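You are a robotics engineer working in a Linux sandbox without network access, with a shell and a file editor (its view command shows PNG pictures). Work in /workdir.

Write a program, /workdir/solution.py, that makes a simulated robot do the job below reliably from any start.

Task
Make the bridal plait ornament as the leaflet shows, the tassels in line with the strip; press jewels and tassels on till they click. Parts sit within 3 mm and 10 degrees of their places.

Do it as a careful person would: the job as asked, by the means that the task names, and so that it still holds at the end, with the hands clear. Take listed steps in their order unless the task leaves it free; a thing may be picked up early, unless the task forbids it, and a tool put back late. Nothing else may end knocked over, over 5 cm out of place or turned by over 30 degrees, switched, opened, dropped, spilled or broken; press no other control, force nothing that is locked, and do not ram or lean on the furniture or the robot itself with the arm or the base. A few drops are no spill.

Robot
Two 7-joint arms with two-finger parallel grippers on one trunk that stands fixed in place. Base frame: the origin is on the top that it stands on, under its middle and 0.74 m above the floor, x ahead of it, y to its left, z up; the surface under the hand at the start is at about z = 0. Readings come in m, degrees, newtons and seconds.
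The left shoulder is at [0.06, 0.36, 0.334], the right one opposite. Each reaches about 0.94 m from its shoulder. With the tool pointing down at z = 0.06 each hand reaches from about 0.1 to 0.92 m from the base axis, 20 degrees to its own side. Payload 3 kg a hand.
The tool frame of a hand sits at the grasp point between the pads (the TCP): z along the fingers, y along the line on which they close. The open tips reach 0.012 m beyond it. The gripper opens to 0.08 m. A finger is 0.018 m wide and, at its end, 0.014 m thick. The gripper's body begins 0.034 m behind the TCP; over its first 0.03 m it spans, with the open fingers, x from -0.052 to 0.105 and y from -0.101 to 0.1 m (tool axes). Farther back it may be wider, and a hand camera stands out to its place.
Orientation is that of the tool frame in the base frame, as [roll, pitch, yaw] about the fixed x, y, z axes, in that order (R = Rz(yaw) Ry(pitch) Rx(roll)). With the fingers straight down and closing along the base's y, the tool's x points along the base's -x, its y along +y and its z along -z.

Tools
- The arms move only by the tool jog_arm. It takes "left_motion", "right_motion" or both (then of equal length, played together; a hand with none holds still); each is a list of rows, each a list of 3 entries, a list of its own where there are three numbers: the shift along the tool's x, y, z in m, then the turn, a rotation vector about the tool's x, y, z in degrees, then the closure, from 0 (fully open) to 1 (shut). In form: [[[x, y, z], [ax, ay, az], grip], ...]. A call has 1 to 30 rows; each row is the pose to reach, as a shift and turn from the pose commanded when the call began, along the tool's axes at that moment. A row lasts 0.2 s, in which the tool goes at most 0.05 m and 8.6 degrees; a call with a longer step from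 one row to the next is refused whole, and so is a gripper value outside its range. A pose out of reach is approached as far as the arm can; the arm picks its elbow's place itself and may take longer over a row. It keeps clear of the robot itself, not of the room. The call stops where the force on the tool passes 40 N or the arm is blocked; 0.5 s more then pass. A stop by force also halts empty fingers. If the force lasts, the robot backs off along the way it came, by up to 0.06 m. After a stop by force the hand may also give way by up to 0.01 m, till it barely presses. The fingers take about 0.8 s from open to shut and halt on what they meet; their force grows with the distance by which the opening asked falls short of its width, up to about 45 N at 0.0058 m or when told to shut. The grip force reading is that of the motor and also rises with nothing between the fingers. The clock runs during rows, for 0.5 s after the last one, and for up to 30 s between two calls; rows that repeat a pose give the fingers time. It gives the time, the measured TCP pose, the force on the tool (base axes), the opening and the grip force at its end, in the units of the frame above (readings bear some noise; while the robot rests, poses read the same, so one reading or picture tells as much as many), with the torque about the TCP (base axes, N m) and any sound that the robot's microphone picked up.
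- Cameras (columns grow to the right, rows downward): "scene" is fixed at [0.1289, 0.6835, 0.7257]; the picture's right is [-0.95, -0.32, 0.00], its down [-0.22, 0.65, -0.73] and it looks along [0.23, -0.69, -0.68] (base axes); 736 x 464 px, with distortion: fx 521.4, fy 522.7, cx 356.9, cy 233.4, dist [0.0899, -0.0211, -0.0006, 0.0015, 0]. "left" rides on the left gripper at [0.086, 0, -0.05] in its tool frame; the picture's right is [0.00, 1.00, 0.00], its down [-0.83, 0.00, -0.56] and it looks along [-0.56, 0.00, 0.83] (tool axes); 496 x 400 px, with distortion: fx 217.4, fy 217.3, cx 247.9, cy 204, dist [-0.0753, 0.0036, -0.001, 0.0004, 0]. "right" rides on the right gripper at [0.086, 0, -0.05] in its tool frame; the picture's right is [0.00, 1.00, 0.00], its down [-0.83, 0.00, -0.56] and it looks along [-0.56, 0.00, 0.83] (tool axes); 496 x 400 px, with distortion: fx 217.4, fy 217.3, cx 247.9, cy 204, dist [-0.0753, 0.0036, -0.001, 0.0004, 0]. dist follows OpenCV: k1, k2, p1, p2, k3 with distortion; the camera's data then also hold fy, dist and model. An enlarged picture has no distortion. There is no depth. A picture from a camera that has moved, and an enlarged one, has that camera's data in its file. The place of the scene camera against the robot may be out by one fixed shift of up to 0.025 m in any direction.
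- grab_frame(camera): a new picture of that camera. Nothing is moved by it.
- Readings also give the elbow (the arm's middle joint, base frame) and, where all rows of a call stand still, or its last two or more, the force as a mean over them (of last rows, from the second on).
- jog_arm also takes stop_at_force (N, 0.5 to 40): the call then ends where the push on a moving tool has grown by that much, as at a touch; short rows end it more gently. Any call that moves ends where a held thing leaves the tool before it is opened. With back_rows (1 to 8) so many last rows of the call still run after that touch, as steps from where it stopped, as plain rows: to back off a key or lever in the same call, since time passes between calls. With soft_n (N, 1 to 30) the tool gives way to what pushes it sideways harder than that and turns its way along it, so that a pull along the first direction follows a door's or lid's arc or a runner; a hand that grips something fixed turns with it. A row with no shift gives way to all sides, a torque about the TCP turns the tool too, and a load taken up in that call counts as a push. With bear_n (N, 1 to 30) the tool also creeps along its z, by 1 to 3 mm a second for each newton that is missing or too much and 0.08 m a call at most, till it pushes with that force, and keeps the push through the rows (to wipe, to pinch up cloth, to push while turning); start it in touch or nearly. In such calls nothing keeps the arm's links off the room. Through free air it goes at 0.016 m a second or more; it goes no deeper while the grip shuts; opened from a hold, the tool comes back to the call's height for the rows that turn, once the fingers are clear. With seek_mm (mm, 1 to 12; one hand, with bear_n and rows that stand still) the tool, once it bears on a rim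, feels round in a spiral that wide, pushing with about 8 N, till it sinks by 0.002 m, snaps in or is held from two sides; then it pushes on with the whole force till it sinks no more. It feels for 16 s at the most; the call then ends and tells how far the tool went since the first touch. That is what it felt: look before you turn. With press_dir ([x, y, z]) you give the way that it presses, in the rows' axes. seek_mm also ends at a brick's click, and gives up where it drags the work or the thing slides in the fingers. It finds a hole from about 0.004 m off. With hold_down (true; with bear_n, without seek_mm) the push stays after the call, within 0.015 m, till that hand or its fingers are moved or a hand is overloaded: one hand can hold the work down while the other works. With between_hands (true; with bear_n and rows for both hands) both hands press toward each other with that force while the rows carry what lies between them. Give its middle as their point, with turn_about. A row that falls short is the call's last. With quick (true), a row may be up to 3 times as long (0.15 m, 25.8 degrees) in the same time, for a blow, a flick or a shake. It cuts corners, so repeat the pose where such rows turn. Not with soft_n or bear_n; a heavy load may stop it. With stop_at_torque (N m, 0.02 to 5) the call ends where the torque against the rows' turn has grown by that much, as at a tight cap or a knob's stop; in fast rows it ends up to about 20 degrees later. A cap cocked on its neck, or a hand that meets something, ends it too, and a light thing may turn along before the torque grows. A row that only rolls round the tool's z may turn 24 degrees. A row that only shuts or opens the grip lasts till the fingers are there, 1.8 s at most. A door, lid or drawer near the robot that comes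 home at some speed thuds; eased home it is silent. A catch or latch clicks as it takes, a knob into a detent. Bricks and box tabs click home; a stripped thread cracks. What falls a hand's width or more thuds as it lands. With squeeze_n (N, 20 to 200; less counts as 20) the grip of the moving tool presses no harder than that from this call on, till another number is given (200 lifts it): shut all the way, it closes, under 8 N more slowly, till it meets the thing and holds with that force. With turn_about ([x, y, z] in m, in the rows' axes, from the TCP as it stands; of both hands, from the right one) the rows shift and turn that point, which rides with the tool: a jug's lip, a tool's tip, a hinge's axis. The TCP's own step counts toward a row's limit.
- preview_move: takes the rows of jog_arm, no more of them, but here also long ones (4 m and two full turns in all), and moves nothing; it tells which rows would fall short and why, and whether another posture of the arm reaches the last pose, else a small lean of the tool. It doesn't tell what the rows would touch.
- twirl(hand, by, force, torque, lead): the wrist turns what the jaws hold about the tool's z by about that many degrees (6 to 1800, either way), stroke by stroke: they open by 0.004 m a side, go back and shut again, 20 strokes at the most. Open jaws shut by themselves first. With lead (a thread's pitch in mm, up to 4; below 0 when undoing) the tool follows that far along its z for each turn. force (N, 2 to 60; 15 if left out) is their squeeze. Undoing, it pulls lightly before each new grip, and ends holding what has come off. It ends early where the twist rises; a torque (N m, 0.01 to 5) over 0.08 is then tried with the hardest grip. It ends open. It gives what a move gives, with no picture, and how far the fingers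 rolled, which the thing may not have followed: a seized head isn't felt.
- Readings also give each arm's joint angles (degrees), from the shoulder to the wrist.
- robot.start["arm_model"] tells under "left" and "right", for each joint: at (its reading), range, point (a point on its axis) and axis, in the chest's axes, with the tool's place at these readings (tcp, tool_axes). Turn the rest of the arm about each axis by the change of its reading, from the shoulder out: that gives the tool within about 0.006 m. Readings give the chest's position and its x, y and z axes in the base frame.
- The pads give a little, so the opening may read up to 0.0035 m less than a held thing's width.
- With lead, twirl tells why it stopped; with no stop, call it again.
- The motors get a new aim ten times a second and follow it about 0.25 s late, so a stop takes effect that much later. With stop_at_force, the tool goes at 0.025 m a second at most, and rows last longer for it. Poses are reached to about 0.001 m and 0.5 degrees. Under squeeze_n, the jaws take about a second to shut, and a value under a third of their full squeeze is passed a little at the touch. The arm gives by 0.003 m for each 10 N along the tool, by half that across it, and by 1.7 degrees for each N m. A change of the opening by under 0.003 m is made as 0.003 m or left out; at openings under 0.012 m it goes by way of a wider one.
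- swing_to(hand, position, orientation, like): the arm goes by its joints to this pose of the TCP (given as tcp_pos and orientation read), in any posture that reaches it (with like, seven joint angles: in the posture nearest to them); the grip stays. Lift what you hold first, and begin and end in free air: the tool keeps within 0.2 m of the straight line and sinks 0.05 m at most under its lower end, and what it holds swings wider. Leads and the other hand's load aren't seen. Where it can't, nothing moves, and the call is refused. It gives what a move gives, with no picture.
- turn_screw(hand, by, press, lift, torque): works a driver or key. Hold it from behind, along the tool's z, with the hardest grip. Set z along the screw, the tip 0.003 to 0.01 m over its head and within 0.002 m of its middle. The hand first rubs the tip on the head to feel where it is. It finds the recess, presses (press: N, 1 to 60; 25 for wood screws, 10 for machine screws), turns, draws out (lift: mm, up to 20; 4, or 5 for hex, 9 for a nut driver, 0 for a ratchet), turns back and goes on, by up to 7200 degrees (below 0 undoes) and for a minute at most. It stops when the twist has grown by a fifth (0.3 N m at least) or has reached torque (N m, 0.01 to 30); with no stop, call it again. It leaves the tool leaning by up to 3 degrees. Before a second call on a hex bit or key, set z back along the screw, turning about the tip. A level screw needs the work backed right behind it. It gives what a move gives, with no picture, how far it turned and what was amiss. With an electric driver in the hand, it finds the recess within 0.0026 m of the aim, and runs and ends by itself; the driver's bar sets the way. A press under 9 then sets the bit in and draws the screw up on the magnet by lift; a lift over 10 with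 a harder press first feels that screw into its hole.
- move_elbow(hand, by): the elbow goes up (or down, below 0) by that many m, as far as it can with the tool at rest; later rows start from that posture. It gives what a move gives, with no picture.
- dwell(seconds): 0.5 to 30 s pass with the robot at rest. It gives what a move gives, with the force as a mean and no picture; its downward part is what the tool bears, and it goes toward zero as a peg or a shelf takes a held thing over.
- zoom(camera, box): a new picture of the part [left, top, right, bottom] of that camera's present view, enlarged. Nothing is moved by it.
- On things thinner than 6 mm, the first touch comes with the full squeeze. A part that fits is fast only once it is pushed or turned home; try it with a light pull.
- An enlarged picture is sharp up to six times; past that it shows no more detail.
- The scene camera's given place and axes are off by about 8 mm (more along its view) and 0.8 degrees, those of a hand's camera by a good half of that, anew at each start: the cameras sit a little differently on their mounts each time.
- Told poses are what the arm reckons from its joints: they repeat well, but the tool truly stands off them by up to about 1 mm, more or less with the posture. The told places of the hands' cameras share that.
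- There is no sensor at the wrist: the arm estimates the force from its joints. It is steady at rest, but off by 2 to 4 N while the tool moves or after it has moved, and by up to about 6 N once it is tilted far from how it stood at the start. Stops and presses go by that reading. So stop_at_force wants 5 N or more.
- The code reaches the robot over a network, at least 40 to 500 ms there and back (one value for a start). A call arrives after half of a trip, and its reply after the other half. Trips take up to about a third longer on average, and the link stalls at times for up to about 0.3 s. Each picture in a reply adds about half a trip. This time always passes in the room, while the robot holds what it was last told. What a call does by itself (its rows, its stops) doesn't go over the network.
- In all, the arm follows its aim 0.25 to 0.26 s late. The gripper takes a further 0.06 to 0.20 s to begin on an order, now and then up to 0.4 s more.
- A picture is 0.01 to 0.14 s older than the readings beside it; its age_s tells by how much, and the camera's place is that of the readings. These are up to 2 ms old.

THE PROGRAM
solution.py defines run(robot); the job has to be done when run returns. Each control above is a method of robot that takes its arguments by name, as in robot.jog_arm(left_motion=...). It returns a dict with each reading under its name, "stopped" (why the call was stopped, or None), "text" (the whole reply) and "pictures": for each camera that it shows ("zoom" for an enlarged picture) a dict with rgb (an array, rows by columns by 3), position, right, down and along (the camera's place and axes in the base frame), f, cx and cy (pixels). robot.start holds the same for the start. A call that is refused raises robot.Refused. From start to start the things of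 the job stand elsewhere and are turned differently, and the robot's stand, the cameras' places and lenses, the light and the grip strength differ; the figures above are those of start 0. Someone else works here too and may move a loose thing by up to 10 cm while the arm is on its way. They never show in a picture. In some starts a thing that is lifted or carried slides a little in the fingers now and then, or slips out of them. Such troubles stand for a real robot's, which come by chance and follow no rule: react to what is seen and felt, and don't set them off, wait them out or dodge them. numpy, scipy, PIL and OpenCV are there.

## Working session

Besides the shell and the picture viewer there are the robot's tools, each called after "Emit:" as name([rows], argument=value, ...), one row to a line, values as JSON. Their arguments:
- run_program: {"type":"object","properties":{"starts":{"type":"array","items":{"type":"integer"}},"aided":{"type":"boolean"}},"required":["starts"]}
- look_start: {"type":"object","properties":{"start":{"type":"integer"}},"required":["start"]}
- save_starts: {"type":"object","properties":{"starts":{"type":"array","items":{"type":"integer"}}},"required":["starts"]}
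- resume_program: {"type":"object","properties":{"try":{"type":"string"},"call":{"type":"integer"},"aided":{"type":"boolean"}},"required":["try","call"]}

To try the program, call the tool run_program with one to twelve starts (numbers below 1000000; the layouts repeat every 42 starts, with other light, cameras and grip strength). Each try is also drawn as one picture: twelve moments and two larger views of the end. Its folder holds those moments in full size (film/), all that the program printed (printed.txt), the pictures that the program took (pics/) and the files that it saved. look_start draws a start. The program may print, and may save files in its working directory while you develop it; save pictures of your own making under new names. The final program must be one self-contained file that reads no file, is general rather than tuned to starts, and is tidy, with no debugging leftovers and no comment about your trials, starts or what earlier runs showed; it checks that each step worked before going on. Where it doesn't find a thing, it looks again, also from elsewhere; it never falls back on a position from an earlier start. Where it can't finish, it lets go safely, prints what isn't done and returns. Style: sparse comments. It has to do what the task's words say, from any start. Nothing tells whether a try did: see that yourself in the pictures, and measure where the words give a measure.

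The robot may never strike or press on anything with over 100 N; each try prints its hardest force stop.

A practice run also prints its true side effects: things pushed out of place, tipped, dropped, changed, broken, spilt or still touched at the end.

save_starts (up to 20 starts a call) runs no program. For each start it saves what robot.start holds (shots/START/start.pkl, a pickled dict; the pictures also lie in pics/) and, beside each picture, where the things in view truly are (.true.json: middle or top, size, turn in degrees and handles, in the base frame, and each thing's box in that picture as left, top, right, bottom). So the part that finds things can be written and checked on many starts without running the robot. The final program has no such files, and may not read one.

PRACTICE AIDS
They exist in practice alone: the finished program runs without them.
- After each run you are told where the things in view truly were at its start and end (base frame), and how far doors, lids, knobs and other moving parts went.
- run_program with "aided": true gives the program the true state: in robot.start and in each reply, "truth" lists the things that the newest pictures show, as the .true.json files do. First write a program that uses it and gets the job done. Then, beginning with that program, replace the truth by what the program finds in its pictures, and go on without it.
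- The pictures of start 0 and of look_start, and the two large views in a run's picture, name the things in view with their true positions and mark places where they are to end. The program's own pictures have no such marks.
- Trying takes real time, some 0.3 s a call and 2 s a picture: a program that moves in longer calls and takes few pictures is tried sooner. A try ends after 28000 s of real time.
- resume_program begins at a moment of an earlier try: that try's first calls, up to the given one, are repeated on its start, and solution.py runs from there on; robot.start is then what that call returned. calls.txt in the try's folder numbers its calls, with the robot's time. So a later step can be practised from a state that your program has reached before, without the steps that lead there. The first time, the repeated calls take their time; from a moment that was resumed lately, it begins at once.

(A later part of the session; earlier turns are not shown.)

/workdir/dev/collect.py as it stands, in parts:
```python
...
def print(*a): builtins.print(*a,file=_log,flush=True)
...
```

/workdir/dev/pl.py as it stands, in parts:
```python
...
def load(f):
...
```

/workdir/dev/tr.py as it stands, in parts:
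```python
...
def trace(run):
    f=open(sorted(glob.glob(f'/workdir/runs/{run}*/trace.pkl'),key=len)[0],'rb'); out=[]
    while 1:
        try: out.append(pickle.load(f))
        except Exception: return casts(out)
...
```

Emit:
run_program(starts=[2054,2055,2056,2057,2093,2094], aided=true)

```text
start 2054: the program ran to its end; ended at 1345 s after 912 calls; force stops 0; side effects: none; picture: runs/054_start2054/film.png
truly, at the start (base frame, m): large bud wreath middle [0.448, 0.087, 0.028], turned -90.0 degrees; large bud wreath middle [0.448, 0.342, 0.028], turned -59.0 degrees; medium bud wreath middle [0.448, -0.083, 0.028], turned -28.0 degrees; medium bud wreath middle [0.448, 0.257, 0.028], turned 3.0 degrees; small bud wreath middle [0.448, 0.002, 0.028], turned 34.0 degrees; small bud wreath middle [0.448, 0.172, 0.028], turned 65.0 degrees; jewel middle [0.236, -0.295, 0.007], turned -35.0 degrees; jewel middle [0.187, -0.01, 0.007], turned -31.0 degrees; jewel middle [0.284, -0.254, 0.019], turned 92.0 degrees; jewel middle [0.166, -0.174, 0.007], turned -168.0 degrees; jewel middle [0.163, 0.192, 0.007], turned 134.0 degrees; jewel middle [0.273, 0.094, 0.019], turned 83.0 degrees; tassel middle [0.208, 0.086, 0.01], turned 98.0 degrees; tassel middle [0.198, 0.258, 0.01], turned -90.0 degrees; tassel middle [0.315, 0.377, 0.022], turned 119.0 degrees; plait ornament leaflet middle [0.62, 0.05, 0.133], turned -88.0 degrees
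truly, at the end (base frame, m): large bud wreath middle [0.354, -0.15, 0.025], turned -120.0 degrees; large bud wreath middle [0.354, -0.086, 0.025], turned -119.0 degrees; medium bud wreath middle [0.354, -0.026, 0.025], turned 2.0 degrees; medium bud wreath middle [0.354, 0.029, 0.025], turned -12.0 degrees; small bud wreath middle [0.354, 0.08, 0.025], turned 4.0 degrees; small bud wreath middle [0.354, 0.126, 0.025], turned 67.0 degrees; jewel middle [0.355, -0.149, 0.038], turned 10.0 degrees; jewel middle [0.354, 0.029, 0.038], turned -45.0 degrees; jewel middle [0.354, -0.026, 0.038], turned 108.0 degrees; jewel middle [0.354, -0.085, 0.038], turned -138.0 degrees; jewel middle [0.354, 0.08, 0.038], turned 104.0 degrees; jewel middle [0.353, 0.126, 0.038], turned 83.0 degrees; tassel middle [0.327, 0.195, 0.031], turned -91.0 degrees; tassel middle [0.159, 0.31, 0.01], turned -102.0 degrees; tassel middle [0.353, 0.225, 0.031], turned -89.0 degrees
Not done: tassel 3

start 2055: the program ran to its end; ended at 745 s after 601 calls; force stops 0; side effects: none; picture: runs/054_start2055/film.png
truly, at the start (base frame, m): large bud wreath middle [0.448, 0.087, 0.028], turned -90.0 degrees; large bud wreath middle [0.448, 0.342, 0.028], turned -59.0 degrees; medium bud wreath middle [0.448, -0.083, 0.028], turned -28.0 degrees; medium bud wreath middle [0.448, 0.257, 0.028], turned 3.0 degrees; small bud wreath middle [0.448, 0.002, 0.028], turned 34.0 degrees; small bud wreath middle [0.448, 0.172, 0.028], turned 65.0 degrees; jewel middle [0.28, 0.118, 0.019], turned -179.0 degrees; jewel middle [0.191, 0.002, 0.007], turned -178.0 degrees; jewel middle [0.172, -0.165, 0.007], turned 26.0 degrees; jewel middle [0.227, -0.175, 0.019], turned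 176.0 degrees; jewel middle [0.266, -0.212, 0.019], turned -89.0 degrees; jewel middle [0.167, 0.174, 0.007], turned 115.0 degrees; tassel middle [0.214, 0.113, 0.015], turned 49.0 degrees; tassel middle [0.208, 0.25, 0.017], turned 14.0 degrees; tassel middle [0.357, 0.256, 0.022], turned -113.0 degrees; plait ornament leaflet middle [0.614, 0.06, 0.133], turned -92.0 degrees
truly, at the end (base frame, m): large bud wreath middle [0.354, -0.148, 0.025], turned -132.0 degrees; large bud wreath middle [0.353, -0.084, 0.025], turned -119.0 degrees; medium bud wreath middle [0.352, -0.025, 0.025], turned 18.0 degrees; medium bud wreath middle [0.352, 0.03, 0.025], turned -12.0 degrees; small bud wreath middle [0.352, 0.08, 0.025], turned 79.0 degrees; small bud wreath middle [0.351, 0.126, 0.025], turned 34.0 degrees; jewel middle [0.352, 0.08, 0.038], turned 166.0 degrees; jewel middle [0.352, 0.03, 0.038], turned 152.0 degrees; jewel middle [0.353, -0.149, 0.038], turned 42.0 degrees; jewel middle [0.353, -0.085, 0.038], turned -169.0 degrees; jewel middle [0.352, -0.025, 0.038], turned -74.0 degrees; jewel middle [0.351, 0.126, 0.038], turned 101.0 degrees; tassel middle [0.325, 0.196, 0.031], turned -90.0 degrees; tassel middle [0.377, 0.196, 0.031], turned -90.0 degrees; tassel middle [0.35, 0.226, 0.031], turned -88.0 degrees
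The ornament is complete.

start 2056: the program ran to its end; ended at 789 s after 566 calls; force stops 0; side effects: none; picture: runs/054_start2056/film.png
truly, at the start (base frame, m): large bud wreath middle [0.448, 0.037, 0.028], turned -90.0 degrees; large bud wreath middle [0.448, 0.292, 0.028], turned -59.0 degrees; medium bud wreath middle [0.448, -0.133, 0.028], turned -28.0 degrees; medium bud wreath middle [0.448, 0.207, 0.028], turned 3.0 degrees; small bud wreath middle [0.448, -0.048, 0.028], turned 34.0 degrees; small bud wreath middle [0.448, 0.122, 0.028], turned 65.0 degrees; jewel middle [0.242, -0.039, 0.019], turned 33.0 degrees; jewel middle [0.309, -0.273, 0.019], turned 139.0 degrees; jewel middle [0.179, -0.122, 0.007], turned 108.0 degrees; jewel middle [0.422, -0.227, 0.019], turned -116.0 degrees; jewel middle [0.192, -0.183, 0.007], turned 160.0 degrees; jewel middle [0.159, -0.236, 0.007], turned 45.0 degrees; tassel middle [0.209, 0.073, 0.01], turned -76.0 degrees; tassel middle [0.339, 0.327, 0.022], turned -79.0 degrees; tassel middle [0.188, 0.356, 0.01], turned -130.0 degrees; plait ornament leaflet middle [0.613, 0.003, 0.133], turned -92.0 degrees
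truly, at the end (base frame, m): large bud wreath middle [0.35, -0.199, 0.025], turned -134.0 degrees; large bud wreath middle [0.351, -0.136, 0.025], turned -74.0 degrees; medium bud wreath middle [0.35, -0.076, 0.025], turned 17.0 degrees; medium bud wreath middle [0.351, -0.021, 0.025], turned -13.0 degrees; small bud wreath middle [0.351, 0.03, 0.025], turned 78.0 degrees; small bud wreath middle [0.351, 0.075, 0.025], turned 109.0 degrees; jewel middle [0.351, 0.03, 0.038], turned 47.0 degrees; jewel middle [0.351, -0.021, 0.038], turned 154.0 degrees; jewel middle [0.351, -0.076, 0.038], turned 123.0 degrees; jewel middle [0.351, 0.076, 0.038], turned -117.0 degrees; jewel middle [0.351, -0.199, 0.038], turned -155.0 degrees; jewel middle [0.351, -0.135, 0.038], turned 64.0 degrees; tassel middle [0.351, 0.175, 0.031], turned -90.0 degrees; tassel middle [0.326, 0.146, 0.031], turned -91.0 degrees; tassel middle [0.377, 0.145, 0.031], turned -89.0 degrees
The ornament is complete.

start 2057: the program ran to its end; ended at 2517 s after 10211 calls; force stops 0; side effects: none; picture: runs/054_start2057/film.png
truly, at the start (base frame, m): large bud wreath middle [0.448, -0.013, 0.028], turned -90.0 degrees; large bud wreath middle [0.448, 0.242, 0.028], turned -59.0 degrees; medium bud wreath middle [0.448, -0.183, 0.028], turned -28.0 degrees; medium bud wreath middle [0.448, 0.157, 0.028], turned 3.0 degrees; small bud wreath middle [0.448, -0.098, 0.028], turned 34.0 degrees; small bud wreath middle [0.448, 0.072, 0.028], turned 65.0 degrees; jewel middle [0.287, 0.055, 0.019], turned 124.0 degrees; jewel middle [0.171, 0.078, 0.007], turned 163.0 degrees; jewel middle [0.18, -0.274, 0.007], turned -123.0 degrees; jewel middle [0.188, -0.236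, 0.007], turned -144.0 degrees; jewel middle [0.205, -0.103, 0.007], turned -139.0 degrees; jewel middle [0.187, 0.016, 0.007], turned -82.0 degrees; tassel middle [0.283, 0.246, 0.022], turned -90.0 degrees; tassel middle [0.183, 0.148, 0.01], turned 133.0 degrees; tassel middle [0.18, 0.25, 0.01], turned 53.0 degrees; plait ornament leaflet middle [0.611, -0.038, 0.133], turned -87.0 degrees
truly, at the end (base frame, m): large bud wreath middle [0.353, -0.249, 0.025], turned -149.0 degrees; large bud wreath middle [0.353, -0.185, 0.025], turned -103.0 degrees; medium bud wreath middle [0.353, -0.125, 0.025], turned 1.0 degrees; medium bud wreath middle [0.353, -0.07, 0.025], turned -12.0 degrees; small bud wreath middle [0.353, -0.019, 0.025], turned 79.0 degrees; small bud wreath middle [0.353, 0.026, 0.025], turned 110.0 degrees; jewel middle [0.353, -0.02, 0.038], turned 139.0 degrees; jewel middle [0.353, 0.026, 0.038], turned 133.0 degrees; jewel middle [0.18, -0.274, 0.007], turned -123.0 degrees; jewel middle [0.187, -0.236, 0.007], turned -149.0 degrees; jewel middle [0.353, -0.125, 0.038], turned -62.0 degrees; jewel middle [0.353, -0.07, 0.038], turned -142.0 degrees; tassel middle [0.283, 0.246, 0.022], turned -90.0 degrees; plait strip middle [0.353, -0.09, 0.025], turned -90.0 degrees; plait board middle [0.353, -0.028, 0.013], turned -90.0 degrees
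Not done: green jewel on stud 5, red jewel on stud 6, tassel 1, tassel 2, tassel 3

start 2093: the program ran to its end; ended at 720 s after 579 calls; force stops 0; side effects: none; picture: runs/054_start2093/film.png
truly, at the start (base frame, m): large bud wreath middle [0.448, -0.013, 0.028], turned -90.0 degrees; large bud wreath middle [0.448, 0.242, 0.028], turned -59.0 degrees; medium bud wreath middle [0.448, -0.183, 0.028], turned -28.0 degrees; medium bud wreath middle [0.448, 0.157, 0.028], turned 3.0 degrees; small bud wreath middle [0.448, -0.098, 0.028], turned 34.0 degrees; small bud wreath middle [0.448, 0.072, 0.028], turned 65.0 degrees; jewel middle [0.21, -0.114, 0.007], turned 173.0 degrees; jewel middle [0.244, -0.258, 0.019], turned 136.0 degrees; jewel middle [0.289, -0.256, 0.019], turned 161.0 degrees; jewel middle [0.185, -0.052, 0.007], turned 17.0 degrees; jewel middle [0.198, 0.012, 0.007], turned -93.0 degrees; jewel middle [0.267, -0.218, 0.019], turned -172.0 degrees; tassel middle [0.345, 0.172, 0.022], turned -2.0 degrees; tassel middle [0.24, 0.289, 0.022], turned -92.0 degrees; tassel middle [0.185, 0.212, 0.01], turned 12.0 degrees; plait ornament leaflet middle [0.618, -0.042, 0.133], turned -88.0 degrees
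truly, at the end (base frame, m): large bud wreath middle [0.354, -0.248, 0.025], turned -150.0 degrees; large bud wreath middle [0.353, -0.185, 0.025], turned -103.0 degrees; medium bud wreath middle [0.353, -0.125, 0.025], turned 1.0 degrees; medium bud wreath middle [0.353, -0.07, 0.025], turned -12.0 degrees; small bud wreath middle [0.352, -0.02, 0.025], turned 64.0 degrees; small bud wreath middle [0.352, 0.026, 0.025], turned 110.0 degrees; jewel middle [0.353, -0.125, 0.038], turned -112.0 degrees; jewel middle [0.353, -0.07, 0.038], turned 151.0 degrees; jewel middle [0.354, -0.248, 0.038], turned 177.0 degrees; jewel middle [0.353, -0.184, 0.038], turned -85.0 degrees; jewel middle [0.352, -0.019, 0.038], turned -32.0 degrees; jewel middle [0.352, 0.027, 0.038], turned -157.0 degrees; tassel middle [0.352, 0.126, 0.031], turned -90.0 degrees; tassel middle [0.378, 0.096, 0.031], turned -90.0 degrees; tassel middle [0.325, 0.096, 0.031], turned -88.0 degrees
The ornament is complete.

start 2094: the program ran to its end; ended at 1018 s after 741 calls; force stops 0; side effects: none; picture: runs/054_start2094/film.png
truly, at the start (base frame, m): large bud wreath middle [0.448, 0.087, 0.028], turned -90.0 degrees; large bud wreath middle [0.448, 0.342, 0.028], turned -59.0 degrees; medium bud wreath middle [0.448, -0.083, 0.028], turned -28.0 degrees; medium bud wreath middle [0.448, 0.257, 0.028], turned 3.0 degrees; small bud wreath middle [0.448, 0.002, 0.028], turned 34.0 degrees; small bud wreath middle [0.448, 0.172, 0.028], turned 65.0 degrees; jewel middle [0.231, 0.068, 0.019], turned 122.0 degrees; jewel middle [0.194, 0.321, 0.007], turned -92.0 degrees; jewel middle [0.241, -0.213, 0.019], turned 14.0 degrees; jewel middle [0.19, -0.231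, 0.007], turned 85.0 degrees; jewel middle [0.175, -0.186, 0.007], turned -171.0 degrees; jewel middle [0.205, 0.004, 0.01], turned 99.0 degrees; tassel middle [0.229, 0.336, 0.022], turned 87.0 degrees; tassel middle [0.308, 0.342, 0.022], turned -115.0 degrees; tassel middle [0.318, 0.248, 0.022], turned 21.0 degrees; plait ornament leaflet middle [0.628, 0.09, 0.133], turned -92.0 degrees
truly, at the end (base frame, m): large bud wreath middle [0.352, -0.149, 0.025], turned -120.0 degrees; large bud wreath middle [0.352, -0.085, 0.025], turned -118.0 degrees; medium bud wreath middle [0.352, -0.026, 0.025], turned 0.0 degrees; medium bud wreath middle [0.352, 0.029, 0.025], turned 18.0 degrees; small bud wreath middle [0.352, 0.08, 0.025], turned 65.0 degrees; small bud wreath middle [0.352, 0.126, 0.025], turned 7.0 degrees; jewel middle [0.351, 0.079, 0.038], turned 107.0 degrees; jewel middle [0.351, -0.086, 0.038], turned -45.0 degrees; jewel middle [0.351, -0.026, 0.038], turned 28.0 degrees; jewel middle [0.351, 0.125, 0.038], turned 101.0 degrees; jewel middle [0.351, -0.15, 0.038], turned -156.0 degrees; jewel middle [0.351, 0.029, 0.038], turned -129.0 degrees; tassel middle [0.377, 0.195, 0.031], turned -89.0 degrees; tassel middle [0.325, 0.195, 0.031], turned -90.0 degrees; tassel middle [0.351, 0.225, 0.031], turned -89.0 degrees
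The ornament is complete.
```

```bash
cd /workdir && python dev/sum.py 054 700; grep -A45 "== green jewel on stud 5" runs/054_start2057/log.txt | cut -c1-200
```

```text
##### 054_start2054 912 1345 END 15 real 1013 cpu 104 MB 521 ['tassel 3']
  tassel 1 | 415:Lost the tassel is not where it was; 431:relay(w20 t0>0)
  tassel 2 | 471:relay(w13.5 t0>0)
  tassel 3 | 518:Hemmed no way to take the tassel; 530:Hemmed no way to take the tassel; 545:Hemmed no way to take the tassel; 557:Hemmed no way to take the tassel; 572:Hemmed no way to take the tassel; 584:Hemmed no way to take the tassel; 599:Hemmed no way to take the tassel; 611:Hemmed no way to take the tassel; 626:Hemmed no way to take the tassel; 638:Hemmed no way to take the tassel; 653:Hemmed no way to take the tassel; 665:Hemmed no way to take the tassel; 680:Hemmed no way to take the tassel; 692:Hemmed no way to take the tassel; 707:Hemmed no way to take the tassel; 719:Hemmed no way to take the tassel; 734:Hemmed no way to take the tassel; 746:Hemmed no way to take the tassel; 761:Hemmed no wa
##### 054_start2055 601  745 END 18 real 691 cpu 62 MB 522 []
  tassel 2 | 433:relay(w21 t0>0); 453:relay(w68.5 t-33>52); 455:Obstructed the fingers met something; 470:relay(w68.5 t-33>52); 472:Obstructed the fingers met something; 491:relay(w68.5 t52>-33)
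  tassel 3 | 554:relay(w13.5 t0>15)
##### 054_start2056 566  789 END 14 real 698 cpu 61 MB 521 []
  tassel 1 | 387:relay(w13.5 t0>0)
  tassel 2 | 431:Slipped stopped in row 5 (right hand): the held thing left the tool; t; 446:relay(w13.5 t15>0); fits=2
  tassel 3 | 487:Lost the tassel is not where it was; 527:relay(w13.5 t46>42)
##### 054_start2057 10211 2119 END 14 real 3694 cpu 337 MB 519 ['green jewel on stud 5', 'red jewel on stud 6', 'tassel 1', 'tassel 2', 'tassel 3']
  green jewel 1 | 263:Lost the jewel is not where it was
  green jewel 5 | 371:LOC[-1.1, -2.4, -2.1] 174/180; 379:relay(w20 t-33>52); 642:Setback no free place; 898:Setback no free place; 1154:Setback no free place; 1410:Setback no free place; 1678:Setback no free place; 1946:Setback no free place; 2214:Setback no free place; 2482:Setback no free place; 2750:Setback no free place; 3018:Setback no free place; 3286:Setback no free place; 3554:Setback no free place; 3822:Setback no free place; 4090:Setback no free place; 4358:Setback no free place; 4626:Setback no free place; 4894:Setback no free place; 5162:Setback no free place; 5430:Setback no free place; 5698:Setback no free place; 5966:Setback no free place; 6234:Setback no free place; 6502:Setback no free place;
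  red jewel 6 | 8495:Setback no view of the jewel; 8598:Setback no view of the jewel; 8701:Hemmed no view of the jewel; 8807:Hemmed no view of the jewel; 8819:Setback no free way; 8831:Setback no free way; 8843:Setback no free way; 8855:Setback no free way; 8867:Setback no free way; 8879:Setback no free way; 8891:Setback no free way; 8903:Setback no free way; 8915:Setback no free way; 8927:Setback no free way; 8939:Setback no free way; 8951:Setback no free way; 8963:Setback no free way; 8975:Setback no free way; 8987:Setback no free way; 8999:Setback no free way; 9011:Setback no free way; 9023:Setback no free way; 9035:Setback no free way; 9047:Setback no free way; 9059:Setback no free way; 9071:Setback no 
  tassel 1 | 9131:Setback no free way; 9143:Setback no free way; 9155:Setback no free way; 9167:Setback no free way; 9179:Setback no free way; 9191:Setback no free way; 9203:Setback no free way; 9215:Setback no free way; 9227:Setback no free way; 9239:Setback no free way; 9251:Setback no free way; 9263:Setback no free way; 9275:Setback no free way; 9287:Setback no free way; 9299:Setback no free way; 9311:Setback no free way; 9323:Setback no free way; 9335:Setback no free way; 9347:Setback no free way; 9359:Setback no free way; 9371:Setback no free way; 9383:Setback no free way; 9395:Setback no free way; 9407:Setback no free way; 9419:Setback no free way; 9431:Setback no free way; 9443:Setback no free way
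  tassel 2 | 9491:Setback no free way; 9503:Setback no free way; 9515:Setback no free way; 9527:Setback no free way; 9539:Setback no free way; 9551:Setback no free way; 9563:Setback no free way; 9575:Setback no free way; 9587:Setback no free way; 9599:Setback no free way; 9611:Setback no free way; 9623:Setback no free way; 9635:Setback no free way; 9647:Setback no free way; 9659:Setback no free way; 9671:Setback no free way; 9683:Setback no free way; 9695:Setback no free way; 9707:Setback no free way; 9719:Setback no free way; 9731:Setback no free way; 9743:Setback no free way; 9755:Setback no free way; 9767:Setback no free way; 9779:Setback no free way; 9791:Setback no free way; 9803:Setback no free way
  tassel 3 | 9851:Setback no free way; 9863:Setback no free way; 9875:Setback no free way; 9887:Setback no free way; 9899:Setback no free way; 9911:Setback no free way; 9923:Setback no free way; 9935:Setback no free way; 9947:Setback no free way; 9959:Setback no free way; 9971:Setback no free way; 9983:Setback no free way; 9995:Setback no free way; 10007:Setback no free way; 10019:Setback no free way; 10031:Setback no free way; 10043:Setback no free way; 10055:Setback no free way; 10067:Setback no free way; 10079:Setback no free way; 10091:Setback no free way; 10103:Setback no free way; 10115:Setback no free way; 10127:Setback no free way; 10139:Setback no free way; 10151:Setback no free way; 10163:Setba
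##### 054_start2093 579  720 END 22 real 666 cpu 58 MB 521 []
  green jewel 5 | 351:relay(w20 t-33>52); 369:relay(w20 t0>52)
  tassel 1 | 439:Slipped stopped in row 10 (right hand): the held thing left the tool; ; fits=2
  tassel 2 | 478:relay(w13.5 t0>0)
  tassel 3 | 522:relay(w13.5 t0>0); 546:Slipped stopped in row 9 (right hand): the held thing left the tool; t; fits=2
##### 054_start2094 741 1018 END 24 real 854 cpu 91 MB 522 []
  green jewel 3 | 322:relay(w20 t-15>52)
  green jewel 5 | 397:Lost the jewel is not where it was; 418:Lost the jewel is not where it was; 443:relay(w20 t46>42); 445:Obstructed the fingers met something; 458:relay(w20 t46>42); 460:Obstructed the fingers met something; 473:relay(w20 t46>42); 475:Obstructed the fingers met something; 488:relay(w20 t46>42); 490:Obstructed the fingers met something; 503:relay(w20 t46>42); 505:Obstructed the fingers met something; 518:relay(w20 t46>42); 520:Obstructed the fingers met something; 533:relay(w20 t46>42); 538:Setback the grip on the jewel failed; 563:relay(w20 t42>42); stops=9
  tassel 3 | 690:relay(w68.5 t0>0)
366  466 == green jewel on stud 5  (real 400 cpu 32)
371  471   loc l None [ 189.7 -233.2   16.2] lean 174 yaw 6 | true-est [-1.1 -2.4 -2.1] tilt 180 yaw -144.0
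375  477   loc l None [ 189.3 -233.3   15.3] lean 170 yaw 4 | true-est [-0.5 -1.7 -1.2] tilt 180 yaw -144.0
378  481   loc l None [ 188.7 -233.8   14.6] lean 171 yaw 0 | true-est [-0.1 -1.2 -0.5] tilt 180 yaw -144.0
379  481   take 25.9 w20 a0 s0 [ 187.2 -230.9   16.6] h105 t-33 -> RELAY [ 270.  -158.7   28. ] h90 t52
383  491     width 19.4 held [-1.3 -0.   3.3] pitch 153.3 yaw 102 j[  89.   37.   -5.  108.  139.   -4. -128.]
384  491     preview row 2, 3, 4, 5 (row 2: joint 5, 6 at its end (1 is at the shoulder); short by 0.032 m and 26.0 degrees; another posture of the arm reaches the
385  491     preview row 3, 4, 5, 6, 7 (row 3: joint 5, 6 at its end (1 is at the shoulder); short by 0.021 m and 23.0 degrees; another posture of the arm reaches 
386  491     preview row 3, 4, 5, 6, 7, 8, 9 (row 3: joint 5, 6 at its end (1 is at the shoulder); short by 0.037 m and 9.0 degrees; another posture of the arm rea
387  491     preview row 3, 4, 5, 6, 7, 8 (row 3: joint 5, 6 at its end (1 is at the shoulder); short by 0.037 m and 9.0 degrees; another posture of the arm reache
388  491     preview row 1, 2, 3, 4, 5 (row 1: the arm would meet the other arm; short by 0.048 m and 0.0 degrees; another posture of the arm reaches the last pose
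389  491     preview row 1, 3, 4, 5, 6, 7 (row 1: the arm would meet the other arm; short by 0.048 m and 0.0 degrees; another posture of the arm reaches the last p
390  491     preview row 1, 3, 4, 5, 6, 7, 8, 9 (row 1: the arm would meet the other arm; short by 0.048 m and 0.0 degrees; another posture of the arm reaches the 
391  491     preview row 1, 3, 4, 5, 6, 7, 8 (row 1: the arm would meet the other arm; short by 0.048 m and 0.0 degrees; another posture of the arm reaches the las
392  491     preview row 1, 2, 3, 4, 5, 6, 7 (row 1: the arm would meet the other arm; short by 0.122 m and 0.0 degrees; another posture of the arm reaches the las
393  491     preview row 1, 2, 3, 4, 5, 6, 7, 8, 9 (row 1: the arm would meet the other arm; short by 0.122 m and 0.0 degrees; another posture of the arm reaches t
394  491     preview row 1, 2, 3, 4, 5, 6, 7, 8, 9, 10, 11 (row 1: the arm would meet the other arm; short by 0.122 m and 0.0 degrees; another posture of the arm r
395  491     preview row 1, 2, 3, 4, 5, 6, 7, 8, 9, 10 (row 1: the arm would meet the other arm; short by 0.122 m and 0.0 degrees; another posture of the arm reach
396  491     preview row 2, 3, 4, 5 (row 2: joint 5, 6 at its end (1 is at the shoulder); short by 0.041 m and 24.0 degrees; another posture of the arm reaches the
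397  491     preview row 3, 4, 5, 6, 7 (row 3: joint 5, 6 at its end (1 is at the shoulder); short by 0.03 m and 22.0 degrees; another posture of the arm reaches t
398  491     preview row 3, 4, 5, 6, 7, 8, 9 (row 3: joint 5, 6 at its end (1 is at the shoulder); short by 0.037 m and 9.0 degrees; another posture of the arm rea
399  491     preview row 3, 4, 5, 6, 7, 8 (row 3: joint 5, 6 at its end (1 is at the shoulder); short by 0.037 m and 9.0 degrees; another posture of the arm reache
400  491     preview row 1, 2, 3, 4, 5 (row 1: the arm would meet the other arm; short by 0.048 m and 0.0 degrees; another posture of the arm reaches the last pose
401  491     preview row 1, 3, 4, 5, 6, 7 (row 1: the arm would meet the other arm; short by 0.048 m and 0.0 degrees; another posture of the arm reaches the last p
402  491     preview row 1, 3, 4, 5, 6, 7, 8, 9 (row 1: the arm would meet the other arm; short by 0.048 m and 0.0 degrees; another posture of the arm reaches the 
403  491     preview row 1, 3, 4, 5, 6, 7, 8 (row 1: the arm would meet the other arm; short by 0.048 m and 0.0 degrees; another posture of the arm reaches the las
404  491     preview row 1, 2, 3, 4, 5, 6, 7 (row 1: the arm would meet the other arm; short by 0.122 m and 0.0 degrees; another posture of the arm reaches the las
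405  491     preview row 1, 2, 3, 4, 5, 6, 7, 8, 9 (row 1: the arm would meet the other arm; short by 0.122 m and 0.0 degrees; another posture of the arm reaches t
406  491     preview row 1, 2, 3, 4, 5, 6, 7, 8, 9, 10, 11 (row 1: the arm would meet the other arm; short by 0.122 m and 0.0 degrees; another posture of the arm r
407  491     preview row 1, 2, 3, 4, 5, 6, 7, 8, 9, 10 (row 1: the arm would meet the other arm; short by 0.122 m and 0.0 degrees; another posture of the arm reach
408  491     preview row 2, 3, 4, 5 (row 2: joint 5, 6 at its end (1 is at the shoulder); short by 0.06 m and 24.0 degrees; another posture of the arm reaches the 
409  491     preview row 3, 4, 5, 6, 7 (row 3: joint 5, 6 at its end (1 is at the shoulder); short by 0.047 m and 22.0 degrees; another posture of the arm reaches 
410  491     preview row 3, 4, 5, 6, 7, 8, 9 (row 3: joint 5, 6 at its end (1 is at the shoulder); short by 0.037 m and 9.0 degrees; another posture of the arm rea
411  491     preview row 3, 4, 5, 6, 7, 8 (row 3: joint 5, 6 at its end (1 is at the shoulder); short by 0.037 m and 9.0 degrees; another posture of the arm reache
412  491     preview row 1, 2, 3, 4, 5 (row 1: the arm would meet the other arm; short by 0.048 m and 0.0 degrees; another posture of the arm reaches the last pose
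413  491     preview row 1, 3, 4, 5, 6, 7 (row 1: the arm would meet the other arm; short by 0.048 m and 0.0 degrees; another posture of the arm reaches the last p
414  491     preview row 1, 3, 4, 5, 6, 7, 8, 9 (row 1: the arm would meet the other arm; short by 0.048 m and 0.0 degrees; another posture of the arm reaches the 
415  491     preview row 1, 3, 4, 5, 6, 7, 8 (row 1: the arm would meet the other arm; short by 0.048 m and 0.0 degrees; another posture of the arm reaches the las
416  491     preview row 1, 2, 3, 4, 5, 6, 7 (row 1: the arm would meet the other arm; short by 0.122 m and 0.0 degrees; another posture of the arm reaches the las
417  491     preview row 1, 2, 3, 4, 5, 6, 7, 8, 9 (row 1: the arm would meet the other arm; short by 0.122 m and 0.0 degrees; another posture of the arm reaches t
418  491     preview row 1, 2, 3, 4, 5, 6, 7, 8, 9, 10, 11 (row 1: the arm would meet the other arm; short by 0.122 m and 0.0 degrees; another posture of the arm r
419  491     preview row 1, 2, 3, 4, 5, 6, 7, 8, 9, 10 (row 1: the arm would meet the other arm; short by 0.122 m and 0.0 degrees; another posture of the arm reach
420  491     preview row 3, 4, 5, 6, 7, 8, 9, 10, 11, 12 (row 3: joint 5, 6 at its end (1 is at the shoulder); short by 0.037 m and 9.0 degrees; another posture of
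421  491     preview row 3, 4, 5, 6, 7, 8, 9, 10 (row 3: joint 5, 6 at its end (1 is at the shoulder); short by 0.037 m and 9.0 degrees; another posture of the arm
422  491     preview row 1, 3, 4, 5, 6, 7, 8, 9, 10, 11, 12 (row 1: the arm would meet the other arm; short by 0.048 m and 0.0 degrees; another posture of the arm 
423  491     preview row 1, 3, 4, 5, 6, 7, 8, 9, 10 (row 1: the arm would meet the other arm; short by 0.048 m and 0.0 degrees; another posture of the arm reaches 
```

```bash
cd /workdir && grep -A50 "== tassel 3" runs/054_start2054/log.txt | cut -c1-190
```

```text
511  682 == tassel 3  (real 588 cpu 44)
518  692   loc r None [163.  280.8  14.9] lean 114 yaw 78 | true-est [-0.6  0.1 -1.1] tilt 108 yaw -102.0
518  692   SETBACK Hemmed no way to take the tassel | true-est [-0.6  0.1 -1.1] tilt 108 yaw -102.0
530  714   loc l None [163.8 281.3  16.3] lean 114 yaw 78 | true-est [-0.8 -0.  -0.7] tilt 108 yaw -102.0
530  714   SETBACK Hemmed no way to take the tassel | true-est [-0.8 -0.  -0.7] tilt 108 yaw -102.0
545  737   loc r None [163.6 281.3  12. ] lean 108 yaw 78 | true-est [-0.4 -0.3  0.8] tilt 108 yaw -102.0
545  737   SETBACK Hemmed no way to take the tassel | true-est [-0.4 -0.3  0.8] tilt 108 yaw -102.0
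557  758   loc l None [163.2 281.5  15.1] lean 115 yaw 79 | true-est [-0.1 -0.2  0.7] tilt 108 yaw -102.0
557  758   SETBACK Hemmed no way to take the tassel | true-est [-0.1 -0.2  0.7] tilt 108 yaw -102.0
572  781   loc r None [163.7 281.3  13.5] lean 110 yaw 78 | true-est [-0.6 -0.3 -0.3] tilt 108 yaw -102.0
572  781   SETBACK Hemmed no way to take the tassel | true-est [-0.6 -0.3 -0.3] tilt 108 yaw -102.0
584  802   loc l None [163.7 281.3  15.3] lean 113 yaw 79 | true-est [-0.6 -0.   0.2] tilt 108 yaw -102.0
584  802   SETBACK Hemmed no way to take the tassel | true-est [-0.6 -0.   0.2] tilt 108 yaw -102.0
599  825   loc r None [163.5 281.3  13. ] lean 110 yaw 78 | true-est [-0.4 -0.4  0.4] tilt 108 yaw -102.0
599  825   SETBACK Hemmed no way to take the tassel | true-est [-0.4 -0.4  0.4] tilt 108 yaw -102.0
611  846   loc l None [163.5 281.4  15.1] lean 113 yaw 79 | true-est [-0.3 -0.1  0.3] tilt 108 yaw -102.0
611  846   SETBACK Hemmed no way to take the tassel | true-est [-0.3 -0.1  0.3] tilt 108 yaw -102.0
626  870   loc r None [163.4 281.3  13.2] lean 111 yaw 78 | true-est [-0.4 -0.4  0.2] tilt 108 yaw -102.0
626  870   SETBACK Hemmed no way to take the tassel | true-est [-0.4 -0.4  0.2] tilt 108 yaw -102.0
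638  891   loc l None [163.3 281.1  13.2] lean 111 yaw 78 | true-est [-0.5 -0.1  0.3] tilt 108 yaw -102.0
638  891   SETBACK Hemmed no way to take the tassel | true-est [-0.5 -0.1  0.3] tilt 108 yaw -102.0
653  914   loc r None [163.5 281.2  13.3] lean 110 yaw 78 | true-est [-0.6 -0.3 -0.4] tilt 108 yaw -102.0
653  914   SETBACK Hemmed no way to take the tassel | true-est [-0.6 -0.3 -0.4] tilt 108 yaw -102.0
665  935   loc l None [163.8 281.3  14.2] lean 109 yaw 79 | true-est [-0.2 -0.1  0.6] tilt 108 yaw -102.0
665  935   SETBACK Hemmed no way to take the tassel | true-est [-0.2 -0.1  0.6] tilt 108 yaw -102.0
680  958   loc r None [163.4 281.2  12.7] lean 110 yaw 78 | true-est [-0.2 -0.2  1. ] tilt 108 yaw -102.0
680  958   SETBACK Hemmed no way to take the tassel | true-est [-0.2 -0.2  1. ] tilt 108 yaw -102.0
692  980   loc l None [163.3 281.5  17. ] lean 119 yaw 79 | true-est [-0.6 -0.1 -0.5] tilt 108 yaw -102.0
692  980   SETBACK Hemmed no way to take the tassel | true-est [-0.6 -0.1 -0.5] tilt 108 yaw -102.0
707 1003   loc r None [163.3 281.4  13.6] lean 113 yaw 78 | true-est [-0.5 -0.5 -0.2] tilt 108 yaw -102.0
707 1003   SETBACK Hemmed no way to take the tassel | true-est [-0.5 -0.5 -0.2] tilt 108 yaw -102.0
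719 1024   loc l None [162.9 281.4  15.5] lean 118 yaw 78 | true-est [-0.2 -0.   0.9] tilt 108 yaw -102.0
719 1024   SETBACK Hemmed no way to take the tassel | true-est [-0.2 -0.   0.9] tilt 108 yaw -102.0
734 1047   loc r None [163.6 281.3  13.3] lean 111 yaw 78 | true-est [-0.6 -0.3  0. ] tilt 108 yaw -102.0
734 1047   SETBACK Hemmed no way to take the tassel | true-est [-0.6 -0.3  0. ] tilt 108 yaw -102.0
746 1068   loc l None [163.5 281.1  13.3] lean 110 yaw 78 | true-est [-0.5 -0.2  0. ] tilt 108 yaw -102.0
746 1068   SETBACK Hemmed no way to take the tassel | true-est [-0.5 -0.2  0. ] tilt 108 yaw -102.0
761 1092   loc r None [163.6 281.2  12.8] lean 110 yaw 78 | true-est [-0.5 -0.2  0.6] tilt 108 yaw -102.0
761 1092   SETBACK Hemmed no way to take the tassel | true-est [-0.5 -0.2  0.6] tilt 108 yaw -102.0
773 1112   loc l None [163.2 281.1  12.9] lean 111 yaw 78 | true-est [-0.2 -0.1  0.6] tilt 108 yaw -102.0
773 1112   SETBACK Hemmed no way to take the tassel | true-est [-0.2 -0.1  0.6] tilt 108 yaw -102.0
788 1136   loc r None [163.7 281.4  13.2] lean 110 yaw 78 | true-est [-0.6 -0.4  0.2] tilt 108 yaw -102.0
788 1136   SETBACK Hemmed no way to take the tassel | true-est [-0.6 -0.4  0.2] tilt 108 yaw -102.0
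800 1157   loc l None [163.3 281.1  13.4] lean 111 yaw 78 | true-est [-0.3 -0.2  0.2] tilt 108 yaw -102.0
800 1157   SETBACK Hemmed no way to take the tassel | true-est [-0.3 -0.2  0.2] tilt 108 yaw -102.0
815 1180   loc r None [163.5 281.3  13.9] lean 112 yaw 78 | true-est [-0.5 -0.4 -0.5] tilt 108 yaw -102.0
815 1180   SETBACK Hemmed no way to take the tassel | true-est [-0.5 -0.4 -0.5] tilt 108 yaw -102.0
827 1201   loc l None [163.3 281.5  16.8] lean 118 yaw 79 | true-est [-0.5 -0.1 -0.5] tilt 108 yaw -102.0
827 1201   SETBACK Hemmed no way to take the tassel | true-est [-0.5 -0.1 -0.5] tilt 108 yaw -102.0
842 1224   loc r None [163.6 281.4  13. ] lean 109 yaw 78 | true-est [-0.5 -0.5  0.1] tilt 108 yaw -102.0
842 1224   SETBACK Hemmed no way to take the tassel | true-est [-0.5 -0.5  0.1] tilt 108 yaw -102.0
```

```bash
cd /workdir && python - <<'E'
import pickle,glob,numpy as np
np.set_printoptions(suppress=True,precision=3,linewidth=200)
s=pickle.load(open(sorted(glob.glob('shots/*/start.pkl'))[0],'rb'))
for k,v in s['arm_model']['left'].items(): print(k,np.array(v).tolist())
E
sed -n '1,3p' runs/054_start2057/log.txt | cut -c1-400; grep -v "preview" runs/054_start2057/log.txt | awk '$1>8000 && $1<8830' | cut -c1-170; grep -A28 "== tassel 1" runs/054_start2054/log.txt | cut -c1-250; grep -h " j\[" runs/0[45]*/log.txt | sed 's/.* j\[//; s/\]//' | awk '{a=$5<0?-$5:$5; print int(a/20)*20}' | sort -n | uniq -c
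```

```text
at [7.13, -6.75, 6.21, 136.82, 0.95, 49.88, 12.67]
range [[-164.0, 164.0], [-99.0, 99.0], [-164.0, 164.0], [6.0, 174.0], [-164.0, 164.0], [-33.0, 179.0], [-209.0, 119.0]]
point [[0.06, 0.36, 0.0], [0.06, 0.36, 0.0], [0.0231, 0.3646, 0.3138], [0.1028, 0.3457, 0.3235], [0.4409, 0.2682, 0.1392], [0.4409, 0.2682, 0.1392], [0.5268, 0.2488, 0.0323]]
axis [[0.0, 0.0, -1.0], [0.1241, 0.9923, 0.0], [0.1167, -0.0146, -0.9931], [0.2299, 0.9731, 0.0127], [-0.7463, 0.1679, 0.6441], [0.2195, 0.9756, 0.0], [-0.0003, 0.0001, 1.0]]
slides [False, False, False, False, False, False, False]
tcp [0.5269, 0.2488, -0.0677]
tool_axes [[-1.0, 0.0002, -0.0003], [0.0002, 1.0, -0.0001], [0.0003, -0.0001, -1.0]]
 52   44 cal left [-1.2  0.6  1.3 -0.3 -0.2 -0.1] [352.8 -88.7   0. ] 89.94
 94   89 cal right [-0.9 -2.5  3.   0.1 -0.3 -0.1] [352.6 -90.    0. ] 89.96
 94   89 stock ww(447,-184)1.26 wp(449,157)1.23 wo(449,242)1.16 ww(449,-13)1.15 ww(447,-99)1.07 jN(186,-237)1.00 tN(179,248)0.99 tN(183,148)0.99 wo(449,72)0.98 tN(282,251)0.97 jr(286,54)0.93 jr(177,-276)0.91 jg(171,78)0.87 jg(185,16)0.85 jr(203,-102)0.84
8110  491   SETBACK Setback no free place | true-est [ -0.2  -1.5 -55.8] tilt 180 yaw -144.0
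8378  491   SETBACK Setback no free place | true-est [ -0.2  -1.5 -55.8] tilt 180 yaw -144.0
8379 2115     stop the force on the tool changed by as much as was asked; the c [ 187.3 -231.3   16.8] [-2.2, 1.2, -1.8]
8379 2115     release [ 187.3 -231.3   16.8] h105 t-33 j[  96.   44.  -12.  106.  142.    2. -128.]
8381 2119 == red jewel on stud 6  (real 3212 cpu 257)
8495 2119   SETBACK Setback no view of the jewel | true-est [-0.2 -1.1 -0.6] tilt 180 yaw -144.0
8598 2119   SETBACK Setback no view of the jewel | true-est [ 3.   1.6 -2. ] tilt 0 yaw -123.0
8701 2119   SETBACK Hemmed no view of the jewel | true-est [ 3.   1.6 -2. ] tilt 0 yaw -123.0
8807 2119   SETBACK Hemmed no view of the jewel | true-est [-0.2 -1.1 -0.6] tilt 180 yaw -144.0
8819 2119   SETBACK Setback no free way | true-est [ 3.   1.6 -2. ] tilt 0 yaw -123.0
401  520 == tassel 1  (real 460 cpu 32)
415  539   SETBACK Lost the tassel is not where it was | true-est [-40.9  52.6   1. ] tilt 108 yaw -102.0
422  545 stock tN(210,85)0.98 tN(314,378)0.96 tN(161,316)0.99
428  553   loc r None [302.2 400.5  12. ] lean 0 yaw -61 | true-est [ 0.4  0.5 -0.6] tilt 1 yaw 119.0
431  557   loc r None [302.2 400.8  12. ] lean 0 yaw -61 | true-est [ 0.5  0.3 -0.6] tilt 1 yaw 119.0
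431  557   take 7.0 w20 a0 s0 [327.4 355.1  29. ] h299 t0 -> RELAY [314.4 325.   29.5] h0 t0
435  566     width 19.2 held [-51.6  -0.   17. ] pitch 0.1 yaw -0 j[ 57.  60.  19.  65. -20.  57. -41.]
438  571     release [324.2 325.2  29.7] h360 t0 j[ 49.  61.  28.  75. -31.  51. -96.]
449  588   loc r None [272.4 325.1  12. ] lean 0 yaw 0 | true-est [ 0.  -0.1 -0.6] tilt 1 yaw 180.0
450  588   take 1.0 w13.5 a0 s0 [272.4 325.1  28. ] h180 t0 -> FIT [354.1 199.1  36.5] h270 t0
454  596     width 13.2 held [-0.1  0.  15.8] pitch 0.1 yaw 180 j[74. 49. -2. 84.  2. 47. 72.]
457  600     pin origin [353.9  10.8]
459  602     slide(tool) [0.7 0.6 0.1] tilt 0/0 yaw -89.0
460  602     straight h270.1 | true-est [-0.6 -0.7 -0.1] tilt 0 yaw -89.0
461  606     stop the force on the tool changed by as much as was asked; the c [353.6 199.6  37.7] [0.4, -2.1, 1.8]
462  606     straight h270.1 | true-est [-0.5 -0.2 -0.5] tilt 0 yaw -89.0
463  610     heard snap
463  610     stop the force on the tool changed by as much as was asked; the c [353.  199.3  34.4] [-0.3, -0.6, 1.2]
463  610     release [353.  199.3  34.4] h270 t-1 j[ 48.  42.  14. 107. -17.  33. -17.]
465  614 == tassel 2  (real 534 cpu 40)
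470  619   loc r None [204.8 113.    0. ] lean 0 yaw -82 | true-est [-0.6  0.3 -0.6] tilt 1 yaw 98.0
471  619   take 7.6 w13.5 a0 s0 [204.8 113.   25.7] h278 t0 -> RELAY [173.9  63.8  26.2] h210 t0
475  627     width 12.6 held [-0.   0.  25.7] pitch 0.1 yaw -0 j[ 50.  22.  20. 137. -18.  24. -12.]
479  634     release [173.9  64.3  26.7] h210 t-0 j[ 67.  23.   6. 146. -11.  11.  53.]
494  654   loc r None [174.4  64.1   0. ] lean 0 yaw -150 | true-est [ 0.5  0.5 -0.6] tilt 1 yaw 30.0
495  654   take 1.1 w13.5 a0 s0 [174.4  64.1  16. ] h30 t0 -> FIT [327.3 168.7  36.5] h270 t0
499  663     width 13.2 held [-0.   0.  15.4] pitch 0.1 yaw -180 j[  53.   15.   19.  148.  -16.   18. -123.]
503  669     pin origin [353.8  10.1]
505  671     slide(tool) [ 0.6 -0.   0.5] tilt 0/0 yaw -90.0
   2208 0
    344 20
     60 40
     11 60
      4 80
      3 120
     13 140
      1 160
```

```bash
cd /workdir && cat > dev/moved.py <<'E'
import pickle,glob,sys,numpy as np
np.set_printoptions(suppress=True,precision=3,linewidth=200)
def raw(f):
    f=open(f,'rb')
    while 1:
        try: yield pickle.load(f)
        except Exception: return
last=None
for e in raw(f'/workdir/runs/{sys.argv[1]}/trace.pkl'):
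    p=np.array(eval(sys.argv[3]))
    for t in e['truth']:
        if sys.argv[2] in t['name'] and np.linalg.norm(t['centre'][:2]-p)<0.06 and e['n']<int(sys.argv[4]): print(e['n'],e['tag'],e['arm'],e['tool'][0],t['centre'],t['tilt'],t['yaw'])
E
python dev/moved.py 054_start2054 tassel 0.18,0.28 425 | tail -14; sed -n '400,416p' runs/054_start2054/calls.txt; grep -H "Lost" runs/0[3-5]*/log.txt | grep true-est | sed 's/runs.//; s/.log.txt//' | awk -F'[][]' '{split($2,a," "); if (a[1]*a[1]+a[2]*a[2]>400) print $0}' | sed 's/SETBACK Lost the//; s/is not where it was . true-est//' | awk '{k=$1; if(c[k]++<2) print}' | tail -50
```

```text
365 inspect left [ 0.165 -0.174  0.071] [0.159, 0.31, 0.01] 108 -102.0
368 decide left [ 0.166 -0.174  0.07 ] [0.159, 0.31, 0.01] 108 -102.0
375 find_pin left [ 0.336 -0.151  0.072] [0.159, 0.31, 0.01] 108 -102.0
377  left [ 0.355 -0.085  0.058] [0.159, 0.31, 0.01] 108 -102.0
385 inspect left [ 0.288 -0.268  0.056] [0.159, 0.31, 0.01] 108 -102.0
387 inspect left [ 0.237 -0.297  0.071] [0.159, 0.31, 0.01] 108 -102.0
395 find_pin left [ 0.338 -0.214  0.072] [0.159, 0.31, 0.01] 108 -102.0
397  left [ 0.356 -0.148  0.056] [0.159, 0.31, 0.01] 108 -102.0
413 inspect right [0.262 0.26  0.086] [0.159, 0.31, 0.01] 108 -102.0
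415 inspect right [0.202 0.257 0.071] [0.159, 0.31, 0.01] 108 -102.0
419 look_around right [0.241 0.248 0.2  ] [0.159, 0.31, 0.01] 108 -102.0
420 look_around right [0.241 0.248 0.2  ] [0.159, 0.31, 0.01] 108 -102.0
421 look_around right [0.241 0.248 0.2  ] [0.159, 0.31, 0.01] 108 -102.0
422 look_around right [0.241 0.248 0.2  ] [0.159, 0.31, 0.01] 108 -102.0
400 518.5 s jog_arm
401 520.4 s jog_arm
402 520.9 s preview_move
403 523.0 s jog_arm
404 524.5 s jog_arm
405 527.4 s swing_to
406 530.0 s swing_to
407 531.1 s jog_arm
408 532.4 s jog_arm
409 533.3 s jog_arm
410 533.6 s preview_move
411 535.3 s jog_arm
412 537.4 s jog_arm
413 537.6 s zoom
414 539.1 s jog_arm
415 539.3 s zoom
416 540.5 s preview_move
030_start11:423  686    tassel  [ 8.3 93.   1. ] tilt 1 yaw -110.0
032_start58:2184 2138    tassel  [25.8 -7.8 15.3] tilt 1 yaw -32.0
037_start7:261  353    jewel  [-137.4  -69.3  -14. ] tilt 0 yaw 5.0
037_start7:314  431    wreath  [ 22.1  -6.9 -34.1] tilt 0 yaw -90.0
037_start7:515  775    wreath  [ -92.4 -120.2   18.7] tilt 6 yaw -43.0
037_start7:526  788    jewel  [-165.2  -24.1  -16.3] tilt 0 yaw 5.0
037_start7:537  803    wreath  [ -96.5 -122.1   21. ] tilt 6 yaw -43.0
038_start65:341  534    jewel  [-21.3  54.6  -0.3] tilt 0 yaw 114.0
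040_start29:314  420    jewel  [  2.9 -64.7   1. ] tilt 90 yaw -85.0
040_start35:284  348    jewel  [45.4  3.6 -2. ] tilt 0 yaw 161.0
041_start33:134  143    tassel  [-13.   78.3   1. ] tilt 1 yaw 55.0
042_start37:416  536    tassel  [-74.9  27.6   1. ] tilt 1 yaw 174.0
042_start39:584  814    jewel  [-30.  -12.8  29. ] tilt 0 yaw 43.0
042_start41:249  285    jewel  [-51.1  10.4  -2. ] tilt 0 yaw -82.0
043_start48:374  449    jewel  [-41.7 -74.5  -0.7] tilt 180 yaw 111.0
043_start75:398  599    tassel  [ 21.7 -84.    1. ] tilt 1 yaw 86.0
046_start2016:293  326    jewel  [42.9 -9.  -2. ] tilt 0 yaw -62.0
046_start2020:486  644    tassel  [-83.9 -53.3   0.2] tilt 1 yaw -85.0
047_start2022:356  564    jewel  [ 23.1 -74.9   0.1] tilt 180 yaw 117.0
048_start2031:304  461    jewel  [32.9 47.8 -2. ] tilt 0 yaw 51.0
050_start2031:354  533    jewel  [25.7 72.1 -0.4] tilt 0 yaw 16.0
050_start2034:299  321    jewel  [-30.   72.2  -2. ] tilt 0 yaw 50.0
051_start2039:417  478    jewel  [-12.1 -53.6  -2. ] tilt 0 yaw 36.0
052_start2047:345  416    jewel  [-71.1  -3.9  -0.2] tilt 180 yaw -20.0
053_start2043:452  673    jewel  [ 30.1 -32.4  17. ] tilt 0 yaw -47.0
053_start2052:292  378    jewel  [ 26.1 -56.   -2. ] tilt 0 yaw 127.0
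053_start2053:476  603    tassel  [ 10.8 -52.1   1. ] tilt 1 yaw 77.0
054_start2054:415  539    tassel  [-40.9  52.6   1. ] tilt 108 yaw -102.0
054_start2056:487  666    tassel  [-6.1 79.4  1. ] tilt 1 yaw -132.0
054_start2057:263  309    jewel  [-14.   62.3  -2. ] tilt 0 yaw 163.0
054_start2094:418  534    jewel  [-9.1 92.6 -0.2] tilt 0 yaw -89.0
```

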